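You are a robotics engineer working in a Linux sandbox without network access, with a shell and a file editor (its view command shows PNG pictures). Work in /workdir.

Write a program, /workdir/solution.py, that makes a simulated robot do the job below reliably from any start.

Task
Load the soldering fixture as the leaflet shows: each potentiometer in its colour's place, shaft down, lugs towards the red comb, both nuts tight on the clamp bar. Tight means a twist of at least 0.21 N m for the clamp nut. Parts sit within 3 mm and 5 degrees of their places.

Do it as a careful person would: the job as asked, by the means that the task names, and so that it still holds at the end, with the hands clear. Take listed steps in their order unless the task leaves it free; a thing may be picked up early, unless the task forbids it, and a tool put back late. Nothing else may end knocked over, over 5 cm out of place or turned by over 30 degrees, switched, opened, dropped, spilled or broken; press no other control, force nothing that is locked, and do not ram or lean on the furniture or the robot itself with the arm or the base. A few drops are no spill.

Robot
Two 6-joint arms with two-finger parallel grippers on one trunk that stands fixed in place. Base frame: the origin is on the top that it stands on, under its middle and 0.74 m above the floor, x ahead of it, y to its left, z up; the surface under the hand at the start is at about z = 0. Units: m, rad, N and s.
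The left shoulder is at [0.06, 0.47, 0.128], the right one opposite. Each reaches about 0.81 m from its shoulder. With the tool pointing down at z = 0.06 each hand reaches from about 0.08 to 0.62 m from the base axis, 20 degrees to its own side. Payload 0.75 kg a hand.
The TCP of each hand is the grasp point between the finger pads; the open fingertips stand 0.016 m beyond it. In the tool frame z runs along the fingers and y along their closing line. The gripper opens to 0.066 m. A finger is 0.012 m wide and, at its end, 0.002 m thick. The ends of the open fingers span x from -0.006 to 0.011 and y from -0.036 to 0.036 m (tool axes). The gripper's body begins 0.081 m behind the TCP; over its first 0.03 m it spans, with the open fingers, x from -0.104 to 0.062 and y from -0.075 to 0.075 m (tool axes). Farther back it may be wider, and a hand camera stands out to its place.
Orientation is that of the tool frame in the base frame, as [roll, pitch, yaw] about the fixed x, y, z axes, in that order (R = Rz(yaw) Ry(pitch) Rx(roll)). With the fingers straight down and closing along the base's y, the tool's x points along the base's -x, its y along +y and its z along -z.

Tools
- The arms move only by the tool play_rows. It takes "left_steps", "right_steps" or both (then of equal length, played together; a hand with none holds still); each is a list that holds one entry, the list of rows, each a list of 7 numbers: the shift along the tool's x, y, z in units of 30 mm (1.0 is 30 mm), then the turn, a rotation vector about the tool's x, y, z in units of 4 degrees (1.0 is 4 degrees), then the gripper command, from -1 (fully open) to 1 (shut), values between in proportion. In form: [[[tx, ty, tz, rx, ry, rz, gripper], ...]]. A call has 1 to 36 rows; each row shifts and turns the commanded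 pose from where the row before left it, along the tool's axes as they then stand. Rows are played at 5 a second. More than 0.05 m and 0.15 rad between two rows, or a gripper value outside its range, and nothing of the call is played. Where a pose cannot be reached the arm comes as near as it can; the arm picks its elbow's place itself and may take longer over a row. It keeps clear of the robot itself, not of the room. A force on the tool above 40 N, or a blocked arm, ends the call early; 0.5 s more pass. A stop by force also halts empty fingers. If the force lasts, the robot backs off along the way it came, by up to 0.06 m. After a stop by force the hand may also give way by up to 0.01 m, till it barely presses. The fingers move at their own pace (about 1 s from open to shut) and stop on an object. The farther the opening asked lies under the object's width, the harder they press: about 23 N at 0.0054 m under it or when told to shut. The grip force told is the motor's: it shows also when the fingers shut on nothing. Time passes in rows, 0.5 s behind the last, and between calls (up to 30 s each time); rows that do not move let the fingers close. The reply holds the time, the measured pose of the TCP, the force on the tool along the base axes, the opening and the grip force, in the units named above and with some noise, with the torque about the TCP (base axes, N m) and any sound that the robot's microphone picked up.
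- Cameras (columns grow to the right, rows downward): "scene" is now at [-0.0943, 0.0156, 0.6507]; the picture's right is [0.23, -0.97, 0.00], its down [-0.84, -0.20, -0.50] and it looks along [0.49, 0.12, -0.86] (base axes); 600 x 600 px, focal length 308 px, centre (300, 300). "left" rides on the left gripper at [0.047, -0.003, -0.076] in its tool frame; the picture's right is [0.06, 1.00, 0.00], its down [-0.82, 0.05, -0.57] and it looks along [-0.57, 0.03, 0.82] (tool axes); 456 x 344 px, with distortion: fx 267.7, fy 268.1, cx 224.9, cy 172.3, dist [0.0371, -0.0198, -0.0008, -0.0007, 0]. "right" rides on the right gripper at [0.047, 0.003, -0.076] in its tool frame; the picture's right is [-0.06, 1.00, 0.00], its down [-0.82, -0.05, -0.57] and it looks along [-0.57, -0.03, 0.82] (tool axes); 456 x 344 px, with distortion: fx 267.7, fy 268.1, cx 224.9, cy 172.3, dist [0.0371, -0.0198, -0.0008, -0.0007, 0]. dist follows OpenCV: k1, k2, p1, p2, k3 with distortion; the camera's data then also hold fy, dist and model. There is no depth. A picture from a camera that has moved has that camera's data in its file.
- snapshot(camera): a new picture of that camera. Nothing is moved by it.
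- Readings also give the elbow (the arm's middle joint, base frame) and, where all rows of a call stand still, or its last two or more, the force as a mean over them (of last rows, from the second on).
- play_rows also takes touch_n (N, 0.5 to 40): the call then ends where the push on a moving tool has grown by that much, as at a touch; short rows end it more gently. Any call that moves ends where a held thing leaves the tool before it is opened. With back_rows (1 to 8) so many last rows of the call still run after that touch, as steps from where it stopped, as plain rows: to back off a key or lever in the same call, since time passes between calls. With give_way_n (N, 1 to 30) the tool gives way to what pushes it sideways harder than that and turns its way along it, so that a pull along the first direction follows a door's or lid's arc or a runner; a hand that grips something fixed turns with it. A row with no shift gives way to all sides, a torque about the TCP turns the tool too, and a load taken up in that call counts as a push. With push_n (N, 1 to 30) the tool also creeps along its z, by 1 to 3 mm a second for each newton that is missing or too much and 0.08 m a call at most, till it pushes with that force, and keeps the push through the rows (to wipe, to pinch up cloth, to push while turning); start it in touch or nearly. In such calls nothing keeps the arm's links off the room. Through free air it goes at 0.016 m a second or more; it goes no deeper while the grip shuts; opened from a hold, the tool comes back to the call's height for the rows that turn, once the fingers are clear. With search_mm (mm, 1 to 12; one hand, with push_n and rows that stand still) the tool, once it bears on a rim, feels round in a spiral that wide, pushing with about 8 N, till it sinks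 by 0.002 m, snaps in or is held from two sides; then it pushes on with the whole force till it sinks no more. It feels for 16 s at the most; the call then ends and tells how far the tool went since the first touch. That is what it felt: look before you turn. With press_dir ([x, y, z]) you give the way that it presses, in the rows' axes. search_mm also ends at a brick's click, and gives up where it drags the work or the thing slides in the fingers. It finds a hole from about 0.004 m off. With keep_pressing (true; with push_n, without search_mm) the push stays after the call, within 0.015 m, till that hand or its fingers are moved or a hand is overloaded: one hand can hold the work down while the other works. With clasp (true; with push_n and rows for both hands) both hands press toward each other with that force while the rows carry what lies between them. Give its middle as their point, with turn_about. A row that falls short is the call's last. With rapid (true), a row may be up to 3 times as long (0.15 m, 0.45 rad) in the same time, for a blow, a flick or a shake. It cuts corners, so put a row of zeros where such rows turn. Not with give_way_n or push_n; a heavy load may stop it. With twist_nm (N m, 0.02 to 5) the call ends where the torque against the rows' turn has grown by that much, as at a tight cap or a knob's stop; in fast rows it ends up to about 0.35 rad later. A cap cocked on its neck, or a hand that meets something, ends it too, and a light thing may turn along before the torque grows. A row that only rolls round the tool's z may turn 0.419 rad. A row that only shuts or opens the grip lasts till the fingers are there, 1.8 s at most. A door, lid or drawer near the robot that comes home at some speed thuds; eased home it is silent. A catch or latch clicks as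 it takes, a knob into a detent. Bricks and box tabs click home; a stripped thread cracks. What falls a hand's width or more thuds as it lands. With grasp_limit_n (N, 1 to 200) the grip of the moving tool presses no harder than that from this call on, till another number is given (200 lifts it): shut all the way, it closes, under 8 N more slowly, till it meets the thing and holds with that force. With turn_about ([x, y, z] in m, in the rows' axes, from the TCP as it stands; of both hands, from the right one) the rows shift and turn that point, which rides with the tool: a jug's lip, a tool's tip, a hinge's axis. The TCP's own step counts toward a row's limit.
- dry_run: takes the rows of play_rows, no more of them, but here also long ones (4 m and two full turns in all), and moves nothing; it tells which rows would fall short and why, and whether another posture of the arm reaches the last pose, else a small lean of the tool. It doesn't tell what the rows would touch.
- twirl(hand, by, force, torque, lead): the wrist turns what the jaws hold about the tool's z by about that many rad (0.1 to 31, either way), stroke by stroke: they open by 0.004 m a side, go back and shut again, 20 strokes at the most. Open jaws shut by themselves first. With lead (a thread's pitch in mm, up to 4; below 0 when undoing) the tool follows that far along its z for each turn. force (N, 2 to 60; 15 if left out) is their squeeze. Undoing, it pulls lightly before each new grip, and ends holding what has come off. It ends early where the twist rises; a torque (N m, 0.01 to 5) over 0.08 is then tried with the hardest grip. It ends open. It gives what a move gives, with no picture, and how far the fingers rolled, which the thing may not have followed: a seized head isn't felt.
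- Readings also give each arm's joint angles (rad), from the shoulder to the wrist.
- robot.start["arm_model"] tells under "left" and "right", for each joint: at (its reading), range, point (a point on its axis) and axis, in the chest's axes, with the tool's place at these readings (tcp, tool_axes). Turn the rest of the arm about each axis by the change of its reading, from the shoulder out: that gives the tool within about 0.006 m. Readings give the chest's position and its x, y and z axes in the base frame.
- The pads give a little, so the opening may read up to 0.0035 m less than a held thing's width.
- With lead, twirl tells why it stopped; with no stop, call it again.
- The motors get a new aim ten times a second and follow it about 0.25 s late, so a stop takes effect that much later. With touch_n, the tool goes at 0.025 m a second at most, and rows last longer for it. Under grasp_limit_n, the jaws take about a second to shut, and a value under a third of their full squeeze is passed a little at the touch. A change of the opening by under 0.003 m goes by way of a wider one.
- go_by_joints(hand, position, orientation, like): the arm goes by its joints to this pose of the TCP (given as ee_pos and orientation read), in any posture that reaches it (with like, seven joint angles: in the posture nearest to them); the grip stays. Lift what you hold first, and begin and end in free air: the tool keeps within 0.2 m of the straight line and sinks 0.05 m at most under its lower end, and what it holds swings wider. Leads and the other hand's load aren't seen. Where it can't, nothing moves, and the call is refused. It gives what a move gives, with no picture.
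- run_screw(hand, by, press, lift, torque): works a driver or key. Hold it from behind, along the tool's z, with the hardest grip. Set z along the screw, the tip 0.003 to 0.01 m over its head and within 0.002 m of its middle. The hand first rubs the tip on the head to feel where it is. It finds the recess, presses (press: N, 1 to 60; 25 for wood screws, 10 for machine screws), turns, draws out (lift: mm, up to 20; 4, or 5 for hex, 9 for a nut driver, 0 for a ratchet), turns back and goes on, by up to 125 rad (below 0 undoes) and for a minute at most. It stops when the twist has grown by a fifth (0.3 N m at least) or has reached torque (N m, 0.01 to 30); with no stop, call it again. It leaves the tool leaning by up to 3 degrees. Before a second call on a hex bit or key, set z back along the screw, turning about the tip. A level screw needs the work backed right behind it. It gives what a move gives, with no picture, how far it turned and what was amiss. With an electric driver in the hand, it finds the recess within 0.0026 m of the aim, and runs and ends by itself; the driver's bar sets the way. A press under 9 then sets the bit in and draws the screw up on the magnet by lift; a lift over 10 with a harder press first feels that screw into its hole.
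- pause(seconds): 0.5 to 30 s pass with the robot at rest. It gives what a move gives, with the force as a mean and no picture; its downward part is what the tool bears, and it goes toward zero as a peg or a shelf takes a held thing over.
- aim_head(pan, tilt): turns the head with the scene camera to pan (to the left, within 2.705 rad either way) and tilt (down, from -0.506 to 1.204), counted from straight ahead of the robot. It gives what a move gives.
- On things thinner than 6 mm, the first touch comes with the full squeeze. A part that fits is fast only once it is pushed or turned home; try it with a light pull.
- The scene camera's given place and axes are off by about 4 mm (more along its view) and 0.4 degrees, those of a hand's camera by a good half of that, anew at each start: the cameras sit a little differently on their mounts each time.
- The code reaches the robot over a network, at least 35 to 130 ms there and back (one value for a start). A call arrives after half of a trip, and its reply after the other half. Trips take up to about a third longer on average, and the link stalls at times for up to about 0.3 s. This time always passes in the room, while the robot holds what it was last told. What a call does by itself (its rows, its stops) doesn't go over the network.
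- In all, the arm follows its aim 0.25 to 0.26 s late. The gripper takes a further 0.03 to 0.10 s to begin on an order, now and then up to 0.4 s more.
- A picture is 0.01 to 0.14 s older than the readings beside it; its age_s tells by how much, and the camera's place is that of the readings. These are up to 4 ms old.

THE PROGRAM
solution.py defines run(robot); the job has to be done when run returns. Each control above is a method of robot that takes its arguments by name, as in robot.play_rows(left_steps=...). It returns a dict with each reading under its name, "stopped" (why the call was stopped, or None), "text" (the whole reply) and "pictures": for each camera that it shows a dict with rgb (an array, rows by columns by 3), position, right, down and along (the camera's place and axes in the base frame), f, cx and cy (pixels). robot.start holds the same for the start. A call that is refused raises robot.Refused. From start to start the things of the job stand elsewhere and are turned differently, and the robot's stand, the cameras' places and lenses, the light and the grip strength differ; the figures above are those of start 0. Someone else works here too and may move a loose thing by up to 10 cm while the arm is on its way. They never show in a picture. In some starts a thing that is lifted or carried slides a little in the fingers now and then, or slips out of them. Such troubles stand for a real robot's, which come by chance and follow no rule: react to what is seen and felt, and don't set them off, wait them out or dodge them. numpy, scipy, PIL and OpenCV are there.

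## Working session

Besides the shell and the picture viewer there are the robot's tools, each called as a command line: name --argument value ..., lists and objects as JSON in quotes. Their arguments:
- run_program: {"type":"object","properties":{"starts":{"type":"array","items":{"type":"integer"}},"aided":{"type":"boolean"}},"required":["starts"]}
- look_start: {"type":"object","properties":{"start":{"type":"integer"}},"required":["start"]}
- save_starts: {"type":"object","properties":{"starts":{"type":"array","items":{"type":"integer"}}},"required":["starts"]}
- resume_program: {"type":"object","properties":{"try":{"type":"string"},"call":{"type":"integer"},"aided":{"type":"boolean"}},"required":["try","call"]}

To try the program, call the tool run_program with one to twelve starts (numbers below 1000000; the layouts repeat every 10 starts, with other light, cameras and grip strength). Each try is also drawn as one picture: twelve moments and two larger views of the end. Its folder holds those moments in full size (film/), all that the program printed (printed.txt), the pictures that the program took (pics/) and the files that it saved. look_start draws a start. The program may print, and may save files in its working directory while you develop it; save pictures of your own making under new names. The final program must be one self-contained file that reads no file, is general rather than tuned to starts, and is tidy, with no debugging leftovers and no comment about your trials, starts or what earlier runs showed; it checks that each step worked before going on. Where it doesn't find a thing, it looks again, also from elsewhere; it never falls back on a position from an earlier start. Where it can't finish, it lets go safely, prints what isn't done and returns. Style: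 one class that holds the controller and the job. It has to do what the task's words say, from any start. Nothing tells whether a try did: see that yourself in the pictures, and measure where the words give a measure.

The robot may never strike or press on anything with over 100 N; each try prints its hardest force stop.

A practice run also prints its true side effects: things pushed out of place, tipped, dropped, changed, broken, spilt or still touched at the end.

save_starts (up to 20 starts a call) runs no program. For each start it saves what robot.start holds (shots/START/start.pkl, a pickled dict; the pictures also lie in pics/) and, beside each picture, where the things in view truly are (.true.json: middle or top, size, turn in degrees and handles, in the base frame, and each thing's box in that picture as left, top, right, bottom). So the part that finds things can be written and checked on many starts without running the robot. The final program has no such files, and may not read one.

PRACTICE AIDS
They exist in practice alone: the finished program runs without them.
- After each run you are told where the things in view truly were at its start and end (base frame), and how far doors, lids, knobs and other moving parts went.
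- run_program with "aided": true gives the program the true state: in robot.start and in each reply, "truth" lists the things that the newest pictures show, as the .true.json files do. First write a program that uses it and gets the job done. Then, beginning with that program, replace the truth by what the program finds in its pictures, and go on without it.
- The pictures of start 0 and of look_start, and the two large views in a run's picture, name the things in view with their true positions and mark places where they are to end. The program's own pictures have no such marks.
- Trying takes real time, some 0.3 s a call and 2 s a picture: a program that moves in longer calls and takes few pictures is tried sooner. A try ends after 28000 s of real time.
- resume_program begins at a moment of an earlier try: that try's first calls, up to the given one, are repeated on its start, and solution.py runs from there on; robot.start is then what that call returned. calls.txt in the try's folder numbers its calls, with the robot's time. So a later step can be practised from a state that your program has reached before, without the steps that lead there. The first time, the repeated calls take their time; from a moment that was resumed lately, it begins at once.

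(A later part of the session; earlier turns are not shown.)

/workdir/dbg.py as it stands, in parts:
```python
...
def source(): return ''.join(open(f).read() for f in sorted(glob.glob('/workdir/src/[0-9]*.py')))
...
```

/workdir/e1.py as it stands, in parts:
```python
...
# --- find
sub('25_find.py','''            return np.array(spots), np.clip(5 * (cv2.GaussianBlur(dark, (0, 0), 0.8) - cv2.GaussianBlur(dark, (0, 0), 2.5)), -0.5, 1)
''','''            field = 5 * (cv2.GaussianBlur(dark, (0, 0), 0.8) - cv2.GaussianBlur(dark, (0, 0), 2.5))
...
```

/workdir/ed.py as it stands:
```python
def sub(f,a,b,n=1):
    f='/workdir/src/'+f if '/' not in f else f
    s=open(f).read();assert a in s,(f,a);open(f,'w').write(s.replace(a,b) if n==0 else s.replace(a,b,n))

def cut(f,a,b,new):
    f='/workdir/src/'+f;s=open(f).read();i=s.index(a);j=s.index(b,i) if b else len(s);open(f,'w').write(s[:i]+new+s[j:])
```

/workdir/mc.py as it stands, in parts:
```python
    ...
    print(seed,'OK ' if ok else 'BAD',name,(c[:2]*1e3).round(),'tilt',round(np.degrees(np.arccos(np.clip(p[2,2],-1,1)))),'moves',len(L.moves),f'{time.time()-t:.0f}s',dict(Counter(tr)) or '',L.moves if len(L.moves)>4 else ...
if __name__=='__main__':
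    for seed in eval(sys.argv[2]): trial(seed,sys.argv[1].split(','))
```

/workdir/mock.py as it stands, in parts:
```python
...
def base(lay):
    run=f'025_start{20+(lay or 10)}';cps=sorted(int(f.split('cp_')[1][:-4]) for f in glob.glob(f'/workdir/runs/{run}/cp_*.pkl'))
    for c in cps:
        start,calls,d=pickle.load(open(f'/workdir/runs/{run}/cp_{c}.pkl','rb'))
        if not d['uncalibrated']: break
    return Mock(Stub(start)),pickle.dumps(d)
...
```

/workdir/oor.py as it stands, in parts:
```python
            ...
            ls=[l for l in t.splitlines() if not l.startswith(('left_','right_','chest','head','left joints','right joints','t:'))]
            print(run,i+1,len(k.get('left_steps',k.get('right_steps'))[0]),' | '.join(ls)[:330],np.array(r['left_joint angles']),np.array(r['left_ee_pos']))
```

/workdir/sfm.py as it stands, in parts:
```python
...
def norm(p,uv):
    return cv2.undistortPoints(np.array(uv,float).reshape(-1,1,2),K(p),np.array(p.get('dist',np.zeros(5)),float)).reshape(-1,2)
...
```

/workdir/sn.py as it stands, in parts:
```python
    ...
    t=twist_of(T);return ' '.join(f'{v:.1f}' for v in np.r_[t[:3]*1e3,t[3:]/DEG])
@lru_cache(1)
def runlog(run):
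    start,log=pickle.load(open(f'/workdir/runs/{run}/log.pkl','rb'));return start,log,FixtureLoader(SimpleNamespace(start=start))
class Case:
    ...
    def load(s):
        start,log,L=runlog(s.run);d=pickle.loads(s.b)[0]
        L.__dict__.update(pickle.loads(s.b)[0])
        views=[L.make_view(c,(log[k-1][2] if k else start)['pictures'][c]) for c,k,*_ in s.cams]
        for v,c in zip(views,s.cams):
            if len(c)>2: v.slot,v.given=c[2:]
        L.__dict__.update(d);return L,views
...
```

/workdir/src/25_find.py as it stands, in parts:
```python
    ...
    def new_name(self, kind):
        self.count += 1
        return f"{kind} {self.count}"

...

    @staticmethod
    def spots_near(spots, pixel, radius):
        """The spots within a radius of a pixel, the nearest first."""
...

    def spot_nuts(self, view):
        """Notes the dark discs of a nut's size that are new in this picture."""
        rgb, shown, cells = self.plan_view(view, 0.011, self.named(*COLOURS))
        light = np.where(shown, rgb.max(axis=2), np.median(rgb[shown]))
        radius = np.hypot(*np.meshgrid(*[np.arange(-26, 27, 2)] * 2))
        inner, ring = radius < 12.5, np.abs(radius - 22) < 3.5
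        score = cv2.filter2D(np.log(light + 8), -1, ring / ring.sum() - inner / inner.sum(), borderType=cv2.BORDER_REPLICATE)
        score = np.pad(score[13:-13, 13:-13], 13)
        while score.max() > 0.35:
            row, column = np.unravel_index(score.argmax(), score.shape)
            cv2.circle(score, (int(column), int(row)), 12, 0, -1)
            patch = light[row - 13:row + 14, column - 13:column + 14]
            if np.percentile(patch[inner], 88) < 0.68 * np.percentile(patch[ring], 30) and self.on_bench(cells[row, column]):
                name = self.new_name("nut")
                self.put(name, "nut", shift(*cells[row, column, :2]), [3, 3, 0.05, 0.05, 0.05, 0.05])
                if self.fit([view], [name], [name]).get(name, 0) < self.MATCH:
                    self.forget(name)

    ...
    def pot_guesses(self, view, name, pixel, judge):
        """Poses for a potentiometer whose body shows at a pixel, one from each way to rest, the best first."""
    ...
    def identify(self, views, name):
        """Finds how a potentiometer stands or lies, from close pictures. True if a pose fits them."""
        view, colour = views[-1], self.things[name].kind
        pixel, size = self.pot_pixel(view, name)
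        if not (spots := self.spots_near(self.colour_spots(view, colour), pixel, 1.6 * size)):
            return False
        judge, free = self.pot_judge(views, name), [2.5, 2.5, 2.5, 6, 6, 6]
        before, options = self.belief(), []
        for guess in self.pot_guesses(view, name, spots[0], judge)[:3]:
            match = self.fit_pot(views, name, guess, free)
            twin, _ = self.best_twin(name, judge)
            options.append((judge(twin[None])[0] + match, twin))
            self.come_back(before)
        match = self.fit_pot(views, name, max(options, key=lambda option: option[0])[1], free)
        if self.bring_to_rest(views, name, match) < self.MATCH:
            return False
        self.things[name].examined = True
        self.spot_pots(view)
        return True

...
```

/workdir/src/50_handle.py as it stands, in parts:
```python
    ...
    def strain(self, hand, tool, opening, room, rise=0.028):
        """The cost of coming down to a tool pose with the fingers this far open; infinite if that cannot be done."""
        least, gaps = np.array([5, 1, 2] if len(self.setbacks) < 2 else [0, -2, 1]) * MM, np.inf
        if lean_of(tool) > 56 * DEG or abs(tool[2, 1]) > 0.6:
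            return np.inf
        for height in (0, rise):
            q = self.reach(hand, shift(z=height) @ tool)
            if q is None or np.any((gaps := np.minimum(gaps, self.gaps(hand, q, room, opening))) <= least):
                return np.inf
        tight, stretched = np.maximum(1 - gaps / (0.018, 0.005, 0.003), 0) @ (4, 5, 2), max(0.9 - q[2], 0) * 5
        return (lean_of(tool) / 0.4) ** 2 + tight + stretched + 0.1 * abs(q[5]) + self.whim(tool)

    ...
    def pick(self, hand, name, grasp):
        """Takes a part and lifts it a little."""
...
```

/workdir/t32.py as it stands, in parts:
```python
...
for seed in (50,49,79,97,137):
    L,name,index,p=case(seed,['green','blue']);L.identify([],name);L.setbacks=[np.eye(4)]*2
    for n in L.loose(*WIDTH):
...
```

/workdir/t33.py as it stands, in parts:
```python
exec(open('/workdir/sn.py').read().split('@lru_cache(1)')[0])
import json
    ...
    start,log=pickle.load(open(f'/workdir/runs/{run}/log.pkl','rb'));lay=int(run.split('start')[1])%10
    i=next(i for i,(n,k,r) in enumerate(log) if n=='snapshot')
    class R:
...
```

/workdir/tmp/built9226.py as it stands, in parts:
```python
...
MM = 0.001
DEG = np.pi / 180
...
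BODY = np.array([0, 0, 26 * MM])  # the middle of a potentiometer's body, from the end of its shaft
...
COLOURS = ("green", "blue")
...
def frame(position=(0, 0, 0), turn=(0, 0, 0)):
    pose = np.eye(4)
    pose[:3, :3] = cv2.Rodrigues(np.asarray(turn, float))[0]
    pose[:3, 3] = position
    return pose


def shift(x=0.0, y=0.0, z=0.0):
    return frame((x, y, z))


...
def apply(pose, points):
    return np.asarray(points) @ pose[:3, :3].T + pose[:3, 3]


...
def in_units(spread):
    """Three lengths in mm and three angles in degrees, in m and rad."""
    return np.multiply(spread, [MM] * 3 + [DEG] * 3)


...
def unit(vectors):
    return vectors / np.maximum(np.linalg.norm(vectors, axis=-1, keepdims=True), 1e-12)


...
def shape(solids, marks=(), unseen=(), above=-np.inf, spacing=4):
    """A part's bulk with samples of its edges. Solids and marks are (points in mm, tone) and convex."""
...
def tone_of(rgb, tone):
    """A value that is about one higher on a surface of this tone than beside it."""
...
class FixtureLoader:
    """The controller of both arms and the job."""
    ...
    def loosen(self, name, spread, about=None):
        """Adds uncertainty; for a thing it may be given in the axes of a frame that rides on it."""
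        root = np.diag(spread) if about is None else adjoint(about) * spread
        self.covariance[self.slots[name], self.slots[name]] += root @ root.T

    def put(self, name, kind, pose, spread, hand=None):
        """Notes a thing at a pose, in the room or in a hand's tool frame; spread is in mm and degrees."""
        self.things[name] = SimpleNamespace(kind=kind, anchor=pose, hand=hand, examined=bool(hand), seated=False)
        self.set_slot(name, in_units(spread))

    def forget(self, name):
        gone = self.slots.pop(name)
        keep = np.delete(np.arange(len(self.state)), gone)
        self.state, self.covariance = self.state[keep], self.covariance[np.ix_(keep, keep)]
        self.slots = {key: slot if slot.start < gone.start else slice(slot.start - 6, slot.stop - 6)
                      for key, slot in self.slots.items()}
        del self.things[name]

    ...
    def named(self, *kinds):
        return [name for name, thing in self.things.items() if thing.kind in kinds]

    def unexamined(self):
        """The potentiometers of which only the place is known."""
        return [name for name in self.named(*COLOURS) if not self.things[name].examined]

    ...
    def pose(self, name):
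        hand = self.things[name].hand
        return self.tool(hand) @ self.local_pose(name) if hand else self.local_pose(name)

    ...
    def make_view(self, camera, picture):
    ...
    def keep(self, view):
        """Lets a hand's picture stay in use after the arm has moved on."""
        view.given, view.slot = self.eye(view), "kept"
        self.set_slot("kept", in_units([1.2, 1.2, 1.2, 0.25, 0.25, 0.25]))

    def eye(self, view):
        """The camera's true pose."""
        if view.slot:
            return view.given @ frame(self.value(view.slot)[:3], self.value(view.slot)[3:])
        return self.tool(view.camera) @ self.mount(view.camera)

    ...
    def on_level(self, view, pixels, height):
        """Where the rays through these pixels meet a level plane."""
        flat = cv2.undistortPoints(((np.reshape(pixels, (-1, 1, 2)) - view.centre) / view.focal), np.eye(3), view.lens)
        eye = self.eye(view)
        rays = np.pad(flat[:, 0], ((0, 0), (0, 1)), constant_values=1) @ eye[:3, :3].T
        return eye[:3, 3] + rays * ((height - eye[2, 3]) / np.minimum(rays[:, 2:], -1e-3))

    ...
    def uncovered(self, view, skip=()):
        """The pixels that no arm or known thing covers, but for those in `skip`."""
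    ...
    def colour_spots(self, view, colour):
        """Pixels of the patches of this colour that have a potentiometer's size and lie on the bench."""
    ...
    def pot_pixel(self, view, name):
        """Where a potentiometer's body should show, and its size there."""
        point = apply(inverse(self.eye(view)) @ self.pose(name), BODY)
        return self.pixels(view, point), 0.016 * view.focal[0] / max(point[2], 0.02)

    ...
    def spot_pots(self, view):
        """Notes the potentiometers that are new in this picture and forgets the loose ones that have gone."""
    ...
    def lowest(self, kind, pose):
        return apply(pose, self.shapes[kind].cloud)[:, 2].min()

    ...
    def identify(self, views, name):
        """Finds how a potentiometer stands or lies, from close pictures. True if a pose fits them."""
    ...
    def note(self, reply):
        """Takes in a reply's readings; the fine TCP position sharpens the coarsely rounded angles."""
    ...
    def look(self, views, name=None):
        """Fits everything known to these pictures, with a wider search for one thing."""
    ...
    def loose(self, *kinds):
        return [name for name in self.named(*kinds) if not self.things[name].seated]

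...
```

```bash
cd /workdir && cat > idt.py <<'EOF'
"""Replays the examine steps of logged runs with the present source."""
exec(open('/workdir/sn.py').read().split('@lru_cache(1)')[0])
import re
def tilt(p): return np.degrees(np.arccos(np.clip(p[2,2],-1,1)))
def idents(run,pick):
    start,log=pickle.load(open(f'/workdir/runs/{run}/log.pkl','rb'));L=FixtureLoader(SimpleNamespace(start=start))
    cps=sorted(int(f.split('cp_')[1][:-4]) for f in glob.glob(f'/workdir/runs/{run}/cp_*.pkl'))
    for l in open(f'/workdir/runs/{run}/printed.txt'):
        if ' identify ' not in l: continue
        call=int(l[1:].split()[0]);w=l.split('identify ')[1].split();v=np.array(w[3:],float);old=frame(v[:3]*MM,v[3:]*DEG)
        if not pick(w[2]=='True',tilt(old)) or not [c for c in cps if c<call] or call>len(log): continue
        d=pickle.load(open(f'/workdir/runs/{run}/cp_{max(c for c in cps if c<call)}.pkl','rb'))[2];d['setbacks']=[];L.__dict__.update(d)
        c=apply(old,BODY)
        for n in L.loose(*COLOURS):
            if np.linalg.norm((apply(L.pose(n),BODY)-c)[:2])<.03: L.forget(n)
        for n in [n for n,t in L.things.items() if t.hand]: L.forget(n)
        name=w[0]+' 99';L.put(name,w[0],shift(*c[:2]+.006*L.random.normal(size=2)),[6,6,6,1,1,1]);views=[]
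        def view(i):
            L.note(next(r for n,k,r in log[i::-1] if 'left_ee_pos' in r));cam=log[i][1]['camera'];return L.make_view(cam,log[i][2]['pictures'][cam])
        for i in [i for i in range(call) if log[i][0]=='snapshot'][-2:]:
            for x in views: L.keep(x)
            views.append(view(i));L.look(views[-1:]);L.spot_pots(views[-1])
        ok=name in L.things and L.identify(views,name)
        T=[t for n,k,r in log[call-1:call] for t in r.get('truth',[]) if 'potent' in t['name']];truth=''
        if T and ok:
            cc=apply(L.pose(name),(0,-.006,.016));t=min(T,key=lambda t:np.linalg.norm(cc-t['centre']));truth=f"true tilt {t['tilt']} d {(cc-t['centre'])*1e3}"
        nxt=next((i for i in range(call,min(call+8,len(log))) if log[i][0]=='snapshot'),None);conf=''
        if ok:
            p=L.pose(name)
            if nxt and log[nxt][1]['camera']=='left' and np.linalg.norm((np.array(next(r for n,k,r in log[nxt::-1] if 'left_ee_pos' in r)['left_ee_pos'])-c))<.07:
                L.loosen(name,in_units([.4,.4,.2,.2,.2,.3]));conf='confirm %.2f'%L.look([view(nxt)],name).get(name,0)
        print(run[2:],call,w[2][0],round(tilt(old)),'->',ok,*((round(tilt(p)),(apply(p,BODY)*1e3).round()) if ok else ((c*1e3).round(),)),truth,conf,flush=True)
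if __name__=='__main__':
    for run in sys.argv[2:]: idents(run,eval('lambda ok,t:'+sys.argv[1]))
EOF
(timeout 560 python idt.py "not ok or t>10" 025_start2{1,2,3,4,5,9} 024_start1{1,2} > a.txt 2>&1 &); timeout 560 python idt.py "not ok or t>10" 024_start1{3,4,5} > b.txt 2>&1; cat a.txt b.txt | sed 's/_start/_/' | cut -c1-120
```

```text
5_21 307 F 0 -> True 0 [147. 382.  26.]  
5_21 354 F 0 -> True 1 [147. 382.  26.]  
5_21 370 F 0 -> True 0 [147. 382.  26.]  
5_22 211 T 180 -> True 180 [227. 482.   6.]  
5_22 233 T 90 -> True 90 [447. 488.   8.]  confirm 0.66
5_22 251 T 90 -> True 90 [ 86. 157.   8.]  confirm 1.00
5_22 347 F 0 -> False [ 88. 338.  26.]  
5_22 355 F 0 -> True 0 [ 89. 341.  26.]  
5_22 363 F 0 -> True 1 [ 90. 341.  26.]  
5_22 379 F 0 -> True 0 [ 89. 341.  26.]  
5_22 388 F 0 -> True 1 [ 90. 341.  26.]  
5_22 396 F 0 -> True 1 [ 90. 341.  26.]  
5_23 333 T 173 -> False [66. 53.  7.]  
5_24 155 F 176 -> True 180 [345. 354.   6.]  
5_24 221 T 166 -> True 180 [345. 354.   6.]  
5_24 241 T 180 -> True 180 [472. 434.   6.]  confirm 1.00
5_24 261 T 90 -> True 90 [450. 378.   8.]  confirm 0.99
5_25 194 F 0 -> False [386.  30.  26.]  
5_29 300 F 0 -> True 1 [466. 273.  26.]  
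4_11 129 F 0 -> False [142. 377.  26.]  
4_11 251 T 169 -> True 171 [378. 166.   7.] true tilt 180 d [-7.01 -0.52  1.73] 
4_11 255 T 180 -> True 180 [386. 196.   6.] true tilt 180 d [-6.71 -1.74  0.03] confirm 0.94
4_11 278 T 90 -> True 90 [ 51. 121.   8.] true tilt 90 d [-6.58 -2.04  0.03] confirm 1.00
4_11 304 T 90 -> True 88 [411. 300.   9.] true tilt 90 d [-5.46 -1.    0.22] confirm 0.92
4_11 345 T 90 -> True 90 [ 46. 158.   8.] true tilt 90 d [-5.86 -1.48  0.09] confirm 0.68
4_11 363 F 91 -> False [ 46. 158.  11.]  
4_11 372 F 0 -> False [443. 268.  26.]  
4_11 380 T 90 -> True 90 [ 46. 157.   8.] true tilt 90 d [-5.99 -1.87  0.12] confirm 0.74
4_11 398 T 106 -> False [ 44. 157.  19.]  
4_11 408 T 166 -> True 180 [443. 260.   6.] true tilt 180 d [-6.67 -1.71 -0.15] 
4_11 416 T 90 -> True 90 [ 46. 158.   8.] true tilt 90 d [-5.74 -1.45  0.07] confirm 0.78
4_12 86 F 0 -> False [416. 310.  26.]  
4_12 130 F 0 -> False [ 82. 340.  26.]  
4_12 256 T 90 -> True 90 [162. 148.   8.] true tilt 90 d [-8.12 -2.12  0.02] confirm 0.84
4_12 273 T 90 -> False [122.  52.   8.]  
4_12 289 T 50 -> False [474. 425.  19.]  
4_12 316 T 180 -> True 180 [107. 172.   6.] true tilt 180 d [-7.88 -2.7   0.16] confirm 0.87
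4_12 335 T 90 -> False [ 98. 157.   8.]  
4_12 358 T 90 -> True 90 [123.  52.   8.] true tilt 90 d [-8.51 -1.3   0.02] confirm 0.66
4_12 374 T 90 -> False [122.  52.  10.]  
4_12 403 T 90 -> False [123.  52.   8.]  
4_13 107 T 50 -> False [428. 535.  19.]  
4_13 122 T 49 -> False [462. 397.  19.]  
4_13 135 T 180 -> False [176.  80.   6.]  
4_13 178 T 90 -> False [130. 158.   8.]  
4_13 325 T 90 -> False [393. 490.   8.]  
4_13 341 T 103 -> True 90 [435. 495.   8.] true tilt 90 d [-10.51  -2.13   0.28] confirm 0.71
4_13 360 T 105 -> True 90 [435. 502.   8.] true tilt 90 d [-9.99 -2.67  0.3 ] confirm 0.79
4_13 379 T 102 -> True 90 [435. 496.   8.] true tilt 90 d [-10.05  -2.32   0.25] confirm 0.74
4_13 398 T 103 -> True 90 [421. 498.   8.] true tilt 90 d [-10.42  -2.51   0.28] confirm 0.79
4_13 417 T 100 -> True 90 [434. 496.   8.] true tilt 90 d [-10.48  -1.95   0.16] confirm 0.73
4_13 436 T 103 -> True 90 [434. 496.   8.] true tilt 90 d [-10.51  -1.78   0.11] confirm 0.74
4_13 455 T 102 -> True 90 [421. 497.   8.] true tilt 90 d [-10.05  -2.4    0.26] confirm 0.70
4_13 478 T 100 -> True 90 [434. 497.   8.] true tilt 90 d [-10.48  -2.37   0.11] confirm 0.69
4_13 494 T 101 -> True 90 [434. 498.   8.] true tilt 90 d [-9.82 -2.27  0.27] confirm 0.69
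4_13 511 T 102 -> True 90 [422. 496.   8.] true tilt 90 d [-10.97  -2.12   0.28] confirm 0.78
4_13 529 T 102 -> True 90 [421. 497.   8.] true tilt 90 d [-10.74  -1.63   0.34] confirm 0.72
4_13 545 T 93 -> False [432. 494.   9.]  
4_13 569 T 50 -> False [388. 205.  19.]  
4_13 592 T 50 -> False [522. 437.  19.]  
4_13 612 T 49 -> False [401. 190.  19.]  
4_13 622 T 88 -> True 89 [130. 158.   9.] true tilt 90 d [-10.54  -3.33   1.94] 
4_13 655 T 90 -> True 90 [130. 158.   8.] true tilt 90 d [-11.16  -3.57   0.01] 
4_13 666 T 84 -> True 88 [128. 158.   6.] true tilt 90 d [-12.83  -4.31  -3.84] confirm 0.67
4_13 683 T 97 -> True 98 [122. 167.   8.] true tilt 90 d [-11.19  -4.84   1.56] confirm 0.64
4_13 693 F 99 -> True 90 [122. 169.   8.] true tilt 90 d [-10.7   -2.96  -0.02] 
4_13 701 T 102 -> True 101 [122. 168.   9.] true tilt 90 d [-10.56  -4.43   3.58] confirm 0.78
4_13 744 T 90 -> False [344. 182.   8.]  
4_13 752 T 101 -> False [421. 449.  10.]  
4_13 815 T 90 -> True 96 [420. 449.   9.] true tilt 90 d [-11.2   -4.11   2.23] confirm 0.67
4_13 835 T 90 -> True 90 [421. 497.   8.] true tilt 90 d [-10.39  -3.2    0.26] confirm 0.98
4_13 866 T 180 -> True 180 [157. 197.   6.] true tilt 180 d [-11.11  -3.63   0.1 ] confirm 1.00
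4_13 890 T 103 -> True 90 [398. 188.   8.] true tilt 90 d [-11.62  -6.42   0.21] confirm 0.90
4_13 906 T 102 -> True 90 [434. 497.   8.] true tilt 90 d [-10.49  -1.44   0.32] confirm 1.00
4_13 931 T 90 -> True 90 [340. 181.   8.] true tilt 90 d [-10.22  -3.18   0.11] 
4_14 50 T 180 -> True 180 [340. 359.   6.] true tilt 180 d [-3.56  6.86  0.06] 
4_14 232 T 180 -> True 180 [433. 345.   6.] true tilt 180 d [-3.95  5.29  0.02] confirm 1.00
4_14 252 T 90 -> False [ 49. 157.   8.]  
4_14 279 T 180 -> True 180 [495. 514.   6.] true tilt 180 d [-3.23  6.35  0.03] 
4_15 93 F 0 -> True 0 [442. 177.  26.] true tilt 0 d [-3.76 -0.81 -0.02] 
4_15 117 F 0 -> False [448. 257.  26.]  
4_15 146 F 1 -> True 0 [342. 301.  26.] true tilt 0 d [-4.02 -1.9   0.04] 
4_15 154 F 0 -> False [348. 303.  26.]  
4_15 316 T 90 -> False [470. 257.   8.]  
4_15 332 T 90 -> False [458. 267.   8.]  
4_15 342 T 95 -> False [458. 267.   9.]  
4_15 352 T 90 -> False [517. 536.   8.]  
4_15 362 T 180 -> True 180 [499. 181.   6.] true tilt 180 d [-4.44  1.39  0.05] confirm 0.89
4_15 375 F 95 -> True 90 [458. 268.   8.] true tilt 90 d [-3.68  0.54 -0.05] 
4_15 383 T 90 -> True 90 [459. 267.   8.] true tilt 90 d [-3.39 -0.04  0.22] confirm 0.79
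```

```bash
cd /workdir && cat > t34.py <<'EOF'
exec(open('/workdir/idt.py').read().rsplit('if __name__',1)[0])
F=FixtureLoader
f0=F.fit_pot
def fp(s,v,n,g,sp):
    r=f0(s,v,n,g,sp);print('   fit_pot',round(tilt(g)),'->',round(tilt(s.pose(n))),round(r,2),round(s.lowest('green',s.pose(n))*1e3,1));return r
F.fit_pot=fp
s0=F.spot_pots
def sp(s,v):
    n=[n for n in s.things if n.endswith(' 99')];px=n and s.pot_pixel(v,n[0]);s0(s,v);print('   spot',px,[x.round() for x in s.colour_spots(v,n[0].split()[0])] if n else '',n and n[0] in s.things)
F.spot_pots=sp
calls=eval(sys.argv[2]);import builtins
src_=open('/workdir/idt.py').read()
exec(src_[src_.index('def idents'):src_.rindex('if __name__')].replace("if not pick(w[2]=='True',tilt(old))","if call not in calls"))
idents(sys.argv[1],None)
EOF
python t34.py 024_start13 "[107,135,178,569,744]" | cut -c1-200; python t34.py 025_start23 "[333]"
```

```text
   spot (array([229.57,  85.31]), np.float64(31.146955425191337)) [array([222.,  88.]), array([258., 291.])] True
   spot (array([216.43,  82.63]), np.float64(31.392436832243874)) [array([220.,  77.])] False
4_start13 107 T 50 -> False [428. 535.  19.]  
   spot (array([246.94,  82.5 ]), np.float64(31.424857142105687)) [array([237.,  73.])] False
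   spot []  []
4_start13 135 T 180 -> False [176.  80.   6.]  
   spot (array([241.94,  69.71]), np.float64(32.2166291764314)) [array([231.,  68.])] False
   spot []  []
4_start13 178 T 90 -> False [130. 158.   8.]  
   spot (array([219.66, 106.97]), np.float64(29.98877229684632)) [array([225.,  87.]), array([125., 311.])] False
   spot []  []
4_start13 569 T 50 -> False [388. 205.  19.]  
   spot (array([206.35,  70.1 ]), np.float64(32.05451321557837)) [array([213.,  68.])] False
   spot []  []
4_start13 744 T 90 -> False [344. 182.   8.]  
   spot (array([228.77,  73.06]), np.float64(32.20714235529832)) [array([236.,  47.])] False
   spot []  []
5_start23 333 T 173 -> False [66. 53.  7.]  
```

```bash
cd /workdir && cat > e6.py <<'EOF'
from ed import sub, cut
cut('25_find.py','''    @staticmethod
    def spots_near(''','    def spot_nuts(','''    def offsets(self, view, name, spots):
        """How far from a potentiometer's body the rays through these pixels pass."""
        origin = self.eye(view)[:3, 3]
        rays = unit(self.on_level(view, spots, 0) - origin) if spots else np.zeros((0, 3))
        return np.linalg.norm(np.cross(rays, apply(self.pose(name), BODY) - origin), axis=1)

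    def spot_pots(self, view):
        """Notes the potentiometers that are new in this picture and forgets the loose ones that have gone."""
        for colour in COLOURS:
            spots, vague = self.colour_spots(view, colour), self.unexamined()
            claimed = np.zeros(len(spots), bool)
            for name in sorted(self.named(colour), key=lambda name: (name in vague) + self.offsets(view, name, spots).min(initial=1)):
                offsets = self.offsets(view, name, spots)
                if name in vague and np.any(offsets + claimed < 0.038):
                    self.note_pot(name, colour, view, spots[np.argmin(offsets + claimed)])
                elif (name in vague and np.any(offsets < 0.022)) or self.has_gone(view, name):
                    self.forget(name)
                    continue
                claimed |= self.offsets(view, name, spots) < 0.022
            while not claimed.all():
                self.note_pot(name := self.new_name(colour), colour, view, spots[claimed.argmin()])
                claimed |= self.offsets(view, name, spots) < 0.022

    def note_pot(self, name, colour, view, pixel):
        """Notes a potentiometer of which only the place in a picture is known."""
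        self.put(name, colour, shift(*self.on_level(view, pixel, 0.02)[0, :2]), [6, 6, 6, 1, 1, 1])

    def has_gone(self, view, name):
        """Whether a loose potentiometer's place is in plain sight and shows nothing of its colour."""
        thing, (pixel, size) = self.things[name], self.pot_pixel(view, name)
        inside = np.all((pixel > 1.5 * size) & (pixel < np.subtract(view.rgb.shape[1::-1], 1.5 * size)))
        if thing.hand or thing.seated or size < 5 or not inside:
            return False
        free = cv2.getRectSubPix(np.float32(self.uncovered(view, [name, "plate"])), (int(1.5 * size) + 1,) * 2, tuple(pixel))
        return free.min() > 0.5 and tone_of(cv2.getRectSubPix(view.rgb, (int(size),) * 2, tuple(pixel)), thing.kind).max() < 0.3

''')
sub('25_find.py','''        pixel, size = self.pot_pixel(view, name)
        if not (spots := self.spots_near(self.colour_spots(view, colour), pixel, 1.6 * size)):
            return False
''','''        offsets = self.offsets(view, name, spots := self.colour_spots(view, colour))
        if offsets.min(initial=1) > 0.026:
            return False
''')
sub('25_find.py','self.pot_guesses(view, name, spots[0], judge)','self.pot_guesses(view, name, spots[offsets.argmin()], judge)')
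EOF
python e6.py; (timeout 560 python idt.py "not ok or t>10" 025_start2{1,2,3,4,5,9} 024_start1{1,2} > a.txt 2>&1 &); timeout 560 python idt.py "not ok or t>10" 024_start1{3,4,5} > b.txt 2>&1; cat a.txt b.txt | sed 's/_start/_/' | cut -c1-120 | awk '/False/ || /confirm 0.[0-6]/ || !/(True (0|1|49|50|51|90|180) )/'; cat a.txt b.txt | wc -l
```

```text
5_22 233 T 90 -> True 90 [447. 488.   8.]  confirm 0.66
5_25 194 F 0 -> False [386.  30.  26.]  
4_11 251 T 169 -> True 171 [378. 166.   7.] true tilt 180 d [-7.01 -0.52  1.73] 
4_11 304 T 90 -> True 88 [411. 300.   9.] true tilt 90 d [-5.46 -1.    0.22] confirm 0.92
4_11 345 T 90 -> True 90 [ 46. 158.   8.] true tilt 90 d [-5.86 -1.48  0.09] confirm 0.68
4_11 398 T 106 -> True 107 [ 44. 157.   7.] true tilt 90 d [-9.27 -2.25 -9.95] confirm 0.88
4_12 273 T 90 -> True 90 [122.  52.   8.] true tilt 90 d [-9.18 -1.6   0.19] confirm 0.69
4_12 358 T 90 -> True 90 [123.  52.   8.] true tilt 90 d [-8.51 -1.3   0.02] confirm 0.66
4_12 374 T 90 -> True 91 [121.  52.   6.] true tilt 90 d [-10.5   -1.89  -3.38] confirm 0.96
4_12 403 T 90 -> True 90 [123.  52.   8.] true tilt 90 d [-8.62 -1.96  0.11] confirm 0.64
4_13 478 T 100 -> True 90 [434. 497.   8.] true tilt 90 d [-10.48  -2.37   0.11] confirm 0.69
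4_13 494 T 101 -> True 90 [434. 498.   8.] true tilt 90 d [-9.82 -2.27  0.27] confirm 0.69
4_13 622 T 88 -> True 89 [130. 158.   9.] true tilt 90 d [-10.54  -3.33   1.94] 
4_13 666 T 84 -> True 88 [128. 158.   6.] true tilt 90 d [-12.83  -4.31  -3.84] confirm 0.67
4_13 683 T 97 -> True 98 [122. 167.   8.] true tilt 90 d [-11.19  -4.84   1.56] confirm 0.64
4_13 701 T 102 -> True 101 [122. 168.   9.] true tilt 90 d [-10.56  -4.43   3.58] confirm 0.78
4_13 815 T 90 -> True 96 [420. 449.   9.] true tilt 90 d [-11.2   -4.11   2.23] confirm 0.67
4_15 154 F 0 -> False [348. 303.  26.]  
90
```

```bash
cd /workdir && python build.py dev.py full.py && python -c "import ast;ast.parse(open('solution.py').read())" && wc -l solution.py src/*.py && cat full.py && cat build.py
```

```text
  2122 solution.py
   117 src/00_head.py
   193 src/10_shapes.py
   460 src/20_class.py
   249 src/25_find.py
   149 src/30_motion.py
   121 src/35_plan.py
   106 src/40_look.py
   427 src/50_handle.py
   198 src/60_job.py
  4142 total
RESUME=None
def experiment(L):
    print('wall',time.strftime('%X'))
    try: L.work()
    except (RuntimeError, L.robot.Refused) as e: print('trouble:',e)
    L.finish();print('wall',time.strftime('%X'))
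import sys,glob
s=''.join(open(f).read() for f in sorted(glob.glob('/workdir/src/[0-9]*.py')))
for f in sys.argv[1:]: s+='\n'+open(f).read()
compile(s,'s','exec');open('/workdir/solution.py','w').write(s)
```

```bash
cd /workdir && cat src/00_head.py src/10_shapes.py
```

```text
"""Load the soldering fixture: nest bar, comb, eight potentiometers, clamp bar and two nuts.

The arms' readings are too coarse for these fits, so one Kalman state holds the arms' calibration,
the cameras' mounts and the pose of every part, and each picture refines it by matching the parts'
outlines. The joints are driven against their friction to the angles that this state asks for.
"""
from collections import Counter, defaultdict
from contextlib import suppress
from functools import lru_cache
from itertools import islice, product, takewhile
from types import SimpleNamespace

import cv2
import numpy as np
from scipy.sparse.csgraph import dijkstra
from scipy.spatial import ConvexHull
from scipy.spatial.transform import Rotation

MM = 0.001
DEG = np.pi / 180
SIDE = {"left": 1, "right": -1}
UPPER_ARM, ELBOW_OFFSET, FOREARM, WRIST_TO_TCP = 0.3, 0.05955, 0.3, 0.1997
FULL_OPENING = 0.066
GAMMA = 1.6  # an edge lies true in about linear light, where the cameras blur it
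LIFTING_REACH, LOWERING_REACH = 0.51, 0.56  # from the shoulder, with the heavy nest bar

# Fixture frame, in mm: origin on the table midway between the studs, x along the bars, -y to the comb.
PLATE_TOP, STUD_X, STUD_TOP = 12, 142, 67
PIN_X, PIN_Y, PIN_TOP = 124, -65.4, 24
NEST_TOP, SHAFT, POT_TOP, CLAMP_TOP = 22, 20, 32, 14
BODY = np.array([0, 0, 26 * MM])  # the middle of a potentiometer's body, from the end of its shaft
PLACES_X = (np.arange(8) - 3.5) * 31
PLACE_COLOURS = ("green", "green", "blue", "green", "blue", "blue", "green", "blue")
BENCH_X, BENCH_Y = (-460, 450), (-400, 290)
COLOURS = ("green", "blue")
BARS = ("nest", "comb", "clamp")
ENDS = (-1, 1)
WIDTH = {"nest": 28, "comb": 14, "clamp": 14, "nut": 29.4, "green": 16, "blue": 16}
KNURL, PITCH = 0.6 * MM, 1 * MM


def frame(position=(0, 0, 0), turn=(0, 0, 0)):
    pose = np.eye(4)
    pose[:3, :3] = cv2.Rodrigues(np.asarray(turn, float))[0]
    pose[:3, 3] = position
    return pose


def shift(x=0.0, y=0.0, z=0.0):
    return frame((x, y, z))


def spin(x=0.0, y=0.0, z=0.0):
    return frame(turn=(x, y, z))


def inverse(pose):
    back = np.eye(4)
    back[:3, :3] = pose[:3, :3].T
    back[:3, 3] = -pose[:3, 3] @ pose[:3, :3]
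    return back


def apply(pose, points):
    return np.asarray(points) @ pose[:3, :3].T + pose[:3, 3]


def turn_of(pose):
    return Rotation.from_matrix(pose[:3, :3]).as_rotvec()


def yaw_of(pose):
    return np.arctan2(pose[1, 0] - pose[0, 1], pose[0, 0] + pose[1, 1])


def lean_of(pose):
    """How far a tool pose is from pointing straight down."""
    return np.arccos(np.clip(-pose[2, 2], -1, 1))


def twist_of(pose):
    return np.r_[pose[:3, 3], turn_of(pose)]


def in_units(spread):
    """Three lengths in mm and three angles in degrees, in m and rad."""
    return np.multiply(spread, [MM] * 3 + [DEG] * 3)


def ramp(rows):
    """Shares of a move, row by row, with a gentle start and end."""
    count = np.arange(int(np.ceil(rows)) + (2 if rows > 1 else 0) or 1)
    steps = np.minimum(np.minimum(count, count[::-1]) + 1, 3)
    return np.cumsum(steps) / steps.sum()


def wrap(angle):
    return (angle + np.pi) % (2 * np.pi) - np.pi


def unit(vectors):
    return vectors / np.maximum(np.linalg.norm(vectors, axis=-1, keepdims=True), 1e-12)


def adjoint(pose):
    """Maps a small shift and turn in the pose's own axes to a twist about the outer origin."""
    matrix = np.zeros((6, 6))
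    matrix[:3, :3] = matrix[3:, 3:] = pose[:3, :3]
    matrix[:3, 3:] = np.cross(pose[:3, 3], pose[:3, :3].T).T
    return matrix


def tool_down(position, heading, lean=0.0):
    """Tool pose with the camera looking towards `heading` and the fingers leaning that way."""
    return frame(position, (0, 0, heading)) @ spin(y=np.pi - lean)


def box(x, y, z, bevel=0.0):
    """Corner points of a box given by its three spans, its edges rounded by `bevel`."""
    corners = np.array([(a, b, c) for a in x for b in y for c in z], float)
    if not bevel:
        return corners
    outward = np.sign(corners - corners.mean(axis=0))
    arcs = unit(np.array([(a, b, c) for a in (0, 1) for b in (0, 1) for c in (0, 1)][1:], float))
    return (corners[:, None] + bevel * outward[:, None] * (arcs - 1)).reshape(-1, 3)


def cylinder(x, y, z, diameter):
    angles = np.arange(24) * np.pi / 12
    return np.array([(x + diameter / 2 * np.cos(a), y + diameter / 2 * np.sin(a), h) for a in angles for h in z])


def disc(x, y, z, diameter):
    return cylinder(x, y, (z - 0.01, z + 0.01), diameter)


def bulk(boxes, spacing=4):
    """A body for clearance checks: its boxes (given as low and high corner in mm) and points along their edges."""
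    boxes = np.array(boxes, float)
    cloud = [np.roll((value, a, b), axis) for low, high in boxes for axis in range(3)
             for value in np.linspace(low[axis], high[axis], int((high - low)[axis] / spacing) + 2)
             for a in (low[axis - 2], high[axis - 2]) for b in (low[axis - 1], high[axis - 1])]
    return SimpleNamespace(boxes=boxes * MM, cloud=np.unique(cloud, axis=0) * MM)


def shape(solids, marks=(), unseen=(), above=-np.inf, spacing=4):
    """A part's bulk with samples of its edges. Solids and marks are (points in mm, tone) and convex."""
    samples, tones, owners = [], [], []
    for index, (points, tone) in enumerate([*solids, *marks]):
        hull = ConvexHull(points)
        normals = hull.equations[:, :3]
        for face, (corners, neighbours) in enumerate(zip(hull.simplices, hull.neighbors)):
            for opposite, other in enumerate(neighbours):
                a, b = points[np.delete(corners, opposite)] * MM
                if other > face and normals[face] @ normals[other] < 0.9999 and max(a[2], b[2]) > above:
                    count = int(np.ceil(np.linalg.norm(b - a) / MM))
                    samples += [(a + (b - a) * (k + 0.5) / count, (b - a) / count, normals[face], normals[other])
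                                for k in range(count)]
                    tones += [tone] * count
                    owners += [index if index < len(solids) else -1] * count
    model = bulk([(p.min(axis=0), p.max(axis=0)) for p in [points for points, _ in solids] + list(unseen)], spacing)
    model.at, model.along, model.face_a, model.face_b = np.array(samples).transpose(1, 0, 2)
    model.tone, model.owner, model.rank = np.array(tones), np.array(owners), np.arange(len(tones)) * 0.618034 % 1
    return model


def part_shapes():
    posts = [x + s * 8.8 for x in PLACES_X for s in ENDS]
    shapes = {
        "plate": shape([(box((-160, 160), (-87.5, 36.5), (0, PLATE_TOP)), "dark")],
                       unseen=[cylinder(s * STUD_X, 0, (PLATE_TOP, STUD_TOP), 6) for s in ENDS]
                       + [cylinder(s * PIN_X, PIN_Y, (PLATE_TOP, PIN_TOP), 6) for s in ENDS]
                       + [box((-182, 182), (-37.5, -13.5), (0, 6))]),
        "nest": shape([], [(disc(x, 0, NEST_TOP, 7.2), "dark") for x in PLACES_X[:-1]]
                      + [(disc(s * STUD_X, 0, NEST_TOP, 6.4), "dark") for s in ENDS]
                      + [(box((x - 1.5, x + 1.5), (-13.5, -9.5), (NEST_TOP, 25)), "dark") for x in posts],
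                      unseen=[box((-153, 153), (-14, 14), (0, NEST_TOP))]),
        "comb": shape([(box((-133, 133), (-7, 7), (0, 22)), "red")]
                      + [(box((x - 12.5, x + 12.5), (-7, 7), (20, 28), 1), "red") for x in PLACES_X[1:] - 15.5],
                      [(disc(s * PIN_X, 0, 22, 6.6), "dark") for s in ENDS], spacing=6),
        "clamp": shape([(box((-153, 153), (-7, 7), (0, CLAMP_TOP)), "orange")],
                       [(disc(s * STUD_X, 0, CLAMP_TOP, 6.7), "dark") for s in ENDS]),
        "nut": shape([(cylinder(0, 0, (3.5, 15), 29.4), "dark")], [(disc(0, 0, 15, 6.4), "dark")],
                     unseen=[cylinder(0, 0, (0, 3.5), 16)]),
        "rack": shape([(box((-52, 52), (-100, 100), (0, 24)), "wood")]),
        "leaflet": shape([(box((-213, 213), (0, 3), (0, 302)), "pale")], spacing=12),
    }
    for colour in COLOURS:
        shapes[colour] = shape([(box((-8, 8), (-8, 8), (SHAFT, POT_TOP), 1.5), colour)],
                               [(disc(0, 0, POT_TOP, 10), "not " + colour)],
                               unseen=[cylinder(0, 0, (0, SHAFT), 6), box((-6.5, 6.5), (-20, -8), (20, 21.5))])
    for s in ENDS:
        corners = [(2.6 + x * (5.2 + 0.2 * up), s * y, 16 - up)
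                   for x in ENDS for up in (0, 36) for y in (0.04 * up, 0.5 + 0.44 * up)]
        shapes[f"finger{s}"] = shape([(np.array(corners), "dark")], above=0)
    return shapes


@lru_cache
def gripper_bulk(opening):
    """The fingers, rails, camera, bracket and wrist in the tool frame, for an opening in mm."""
    steps = (0, 4, 9, 14, 21, 30, 41, 54, 70, 97)
    fingers = [np.sort([(-2.8 - 0.2 * up, s * opening / 2, 16 - up),
                        (8 + 0.2 * up, s * (opening / 2 + min(1.5 + 0.43 * up, 34)), 16 - start)], axis=0)
               for s in ENDS for start, up in zip(steps, steps[1:])]
    return bulk(fingers + [((-32, -75, -108), (32, 75, -79)), ((25, -28, -115), (65, 28, -62)),
                           ((-106, -32, -170), (0, 32, -79)), ((-45, -45, -240), (45, 45, -105))], 400)


@lru_cache
def grasps(kind):
    """Ways to hold a part: the tool's pose in the part's frame, the point pinched, the width there, and a cost."""
    leans = (0, 10, -10, 20, -20, 30, -30, 40, -40)
    ways, holds = product((0, 180), leans), [(11 if kind == "clamp" else 13, 9, 0)]
    if kind == "nut":
        ways, holds = product(range(0, 360, 30), leans), [(12, 9, 0)]
    if kind in COLOURS:
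        ways = [*product(range(0, 360, 90), (*range(-170, 190, 10), -45, 45)), *product(range(45, 360, 90), leans)]
        holds = [(27.5, 11.5, 0), (28, 14, 1), (24, 14, 1.2)]
    found = []
    for (heading, lean), (height, depth, cost) in product(ways, holds):
        pinch = tool_down((0, 0, height * MM), heading * DEG, lean * DEG)
        pose = pinch @ shift(0 if kind == "nut" else -2.6 * MM, 0, -depth * MM)
        cornerwise = kind in COLOURS and heading % 90 > 0
        if kind in COLOURS and heading % 180 != 90:
            if apply(pose, box((-2.8, 8), (0, 0), (-20, 16)) * MM)[:, 2].min() < 22.5 * MM:
                continue
            cost += 0.7 + 4 * cornerwise
        found.append(SimpleNamespace(pose=pose, pinch=pinch, cornerwise=cornerwise, cost=cost))
    return found


def pot_rests():
    """The turns in which a potentiometer stays on a level surface; in the last it barely does."""
    return [spin(y=s * np.pi / 2) for s in ENDS] + [spin(x=tilt * DEG) for tilt in (0, 50, -90, 180, 130)]


def pot_surface():
    """Points on a potentiometer with their normals, areas and looks: body, disc, lug board, shaft or lug."""
    grid = np.arange(-7, 8, 2)
    patches = []
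    for s, a, b in product(ENDS, grid, grid):
        patches.append(((a, b, 26 + 6 * s), (0, 0, s), 4, 0 if np.hypot(a, b) > 4 + s else 2 - s))
        if abs(b) < 6:
            patches += [((8 * s, a, 26 + b), (s, 0, 0), 4, 0), ((a, 8 * s, 26 + b), (0, s, 0), 4, 0)]
    for s, x, y in product(ENDS, (-5, -2.5, 0, 2.5, 5), (-9.1, -10.7, -12.5, -14.5, -16.3, -19.5)):
        on_board = y > -13 and (x % 5 or y != -10.7)
        if on_board or x % 5 == 0:
            patches.append(((x, y, 20.7 + 0.7 * s), (0, 0, s), 5, 2 if on_board else 4))
    for angle, z in product(np.arange(8) * np.pi / 4, range(1, SHAFT, 2)):
        patches.append(((3 * np.cos(angle), 3 * np.sin(angle), z), (np.cos(angle), np.sin(angle), 0), 4.7, 3))
    points, normals, areas, looks = map(np.array, zip(*patches))
    return SimpleNamespace(points=points * MM - BODY, normals=normals, areas=areas * MM ** 2, looks=looks)


def tone_of(rgb, tone):
    """A value that is about one higher on a surface of this tone than beside it."""
    red, green, blue = rgb[..., 0], rgb[..., 1], rgb[..., 2]
    if tone.startswith("not "):
        return -tone_of(rgb, tone[4:])
    if tone == "blue":
        return 2 * (blue - red) / (blue + red + 20)
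    if tone == "green":
        return 3.5 * (2 * green - red - blue) / (2 * green + red + blue + 40)
    if tone == "red":
        return 2 * (red - green) / (red + green + 20)
    if tone == "orange":
        return 1.8 * (red - blue) / (red + blue + 20)
    if tone == "wood":
        return 3 * (red - blue) / (red + blue + 20)
    if tone == "pale":
        return np.log(red + 8)
    return -1.6 * np.log((red + green + blue) / 3 + 8)


def crossings(starts, ends, boxes):
    """Where each line, counted from 0 at its start to 1 at its end, enters each box."""
    step = (ends - starts)[:, None]
    step = np.where(np.abs(step) < 1e-9, 1e-9, step)
    low, high = (boxes[:, 0] - starts) / step, (boxes[:, 1] - starts) / step
    enter, leave = np.minimum(low, high).max(axis=2), np.maximum(low, high).min(axis=2)
    return np.where((enter < leave) & (leave > 0), enter, np.inf)


def least_distance(points, boxes):
    """Between points and boxes that are given along matching axes; below zero inside."""
    outside = np.maximum(boxes[..., 0, :] - points, points - boxes[..., 1, :])
    deepest = outside.max(axis=-1)
    return np.where(deepest > 0, np.linalg.norm(np.maximum(outside, 0), axis=-1), deepest)


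def merged(bodies):
    """Many (pose, bulk) as one cloud and one list of boxes, for `distance`."""
    return SimpleNamespace(cloud=np.vstack([apply(pose, body.cloud) for pose, body in bodies]),
                           to_local=np.array([inverse(pose)[:3] for pose, body in bodies for _ in body.boxes]),
                           boxes=np.vstack([body.boxes for _, body in bodies]))


def distance(pose, body, others, limit=0.03):
    """The gap between a bulk at a pose and merged bodies, up to a limit."""
    low, high = body.boxes[:, 0].min(axis=0), body.boxes[:, 1].max(axis=0)
    points = apply(inverse(pose), others.cloud)
    points = points[np.all((points > low - limit) & (points < high + limit), axis=1)]
    centre = others.to_local @ pose @ np.r_[(low + high) / 2, 1]
    near = least_distance(centre, others.boxes) < np.linalg.norm(high - low) / 2 + limit
    relative = others.to_local[near] @ pose
    own = body.cloud @ relative[:, :, :3].transpose(0, 2, 1) + relative[:, None, :, 3]
    return min(least_distance(points[:, None], body.boxes).min(initial=limit),
               least_distance(own, others.boxes[near, None]).min(initial=limit))
```

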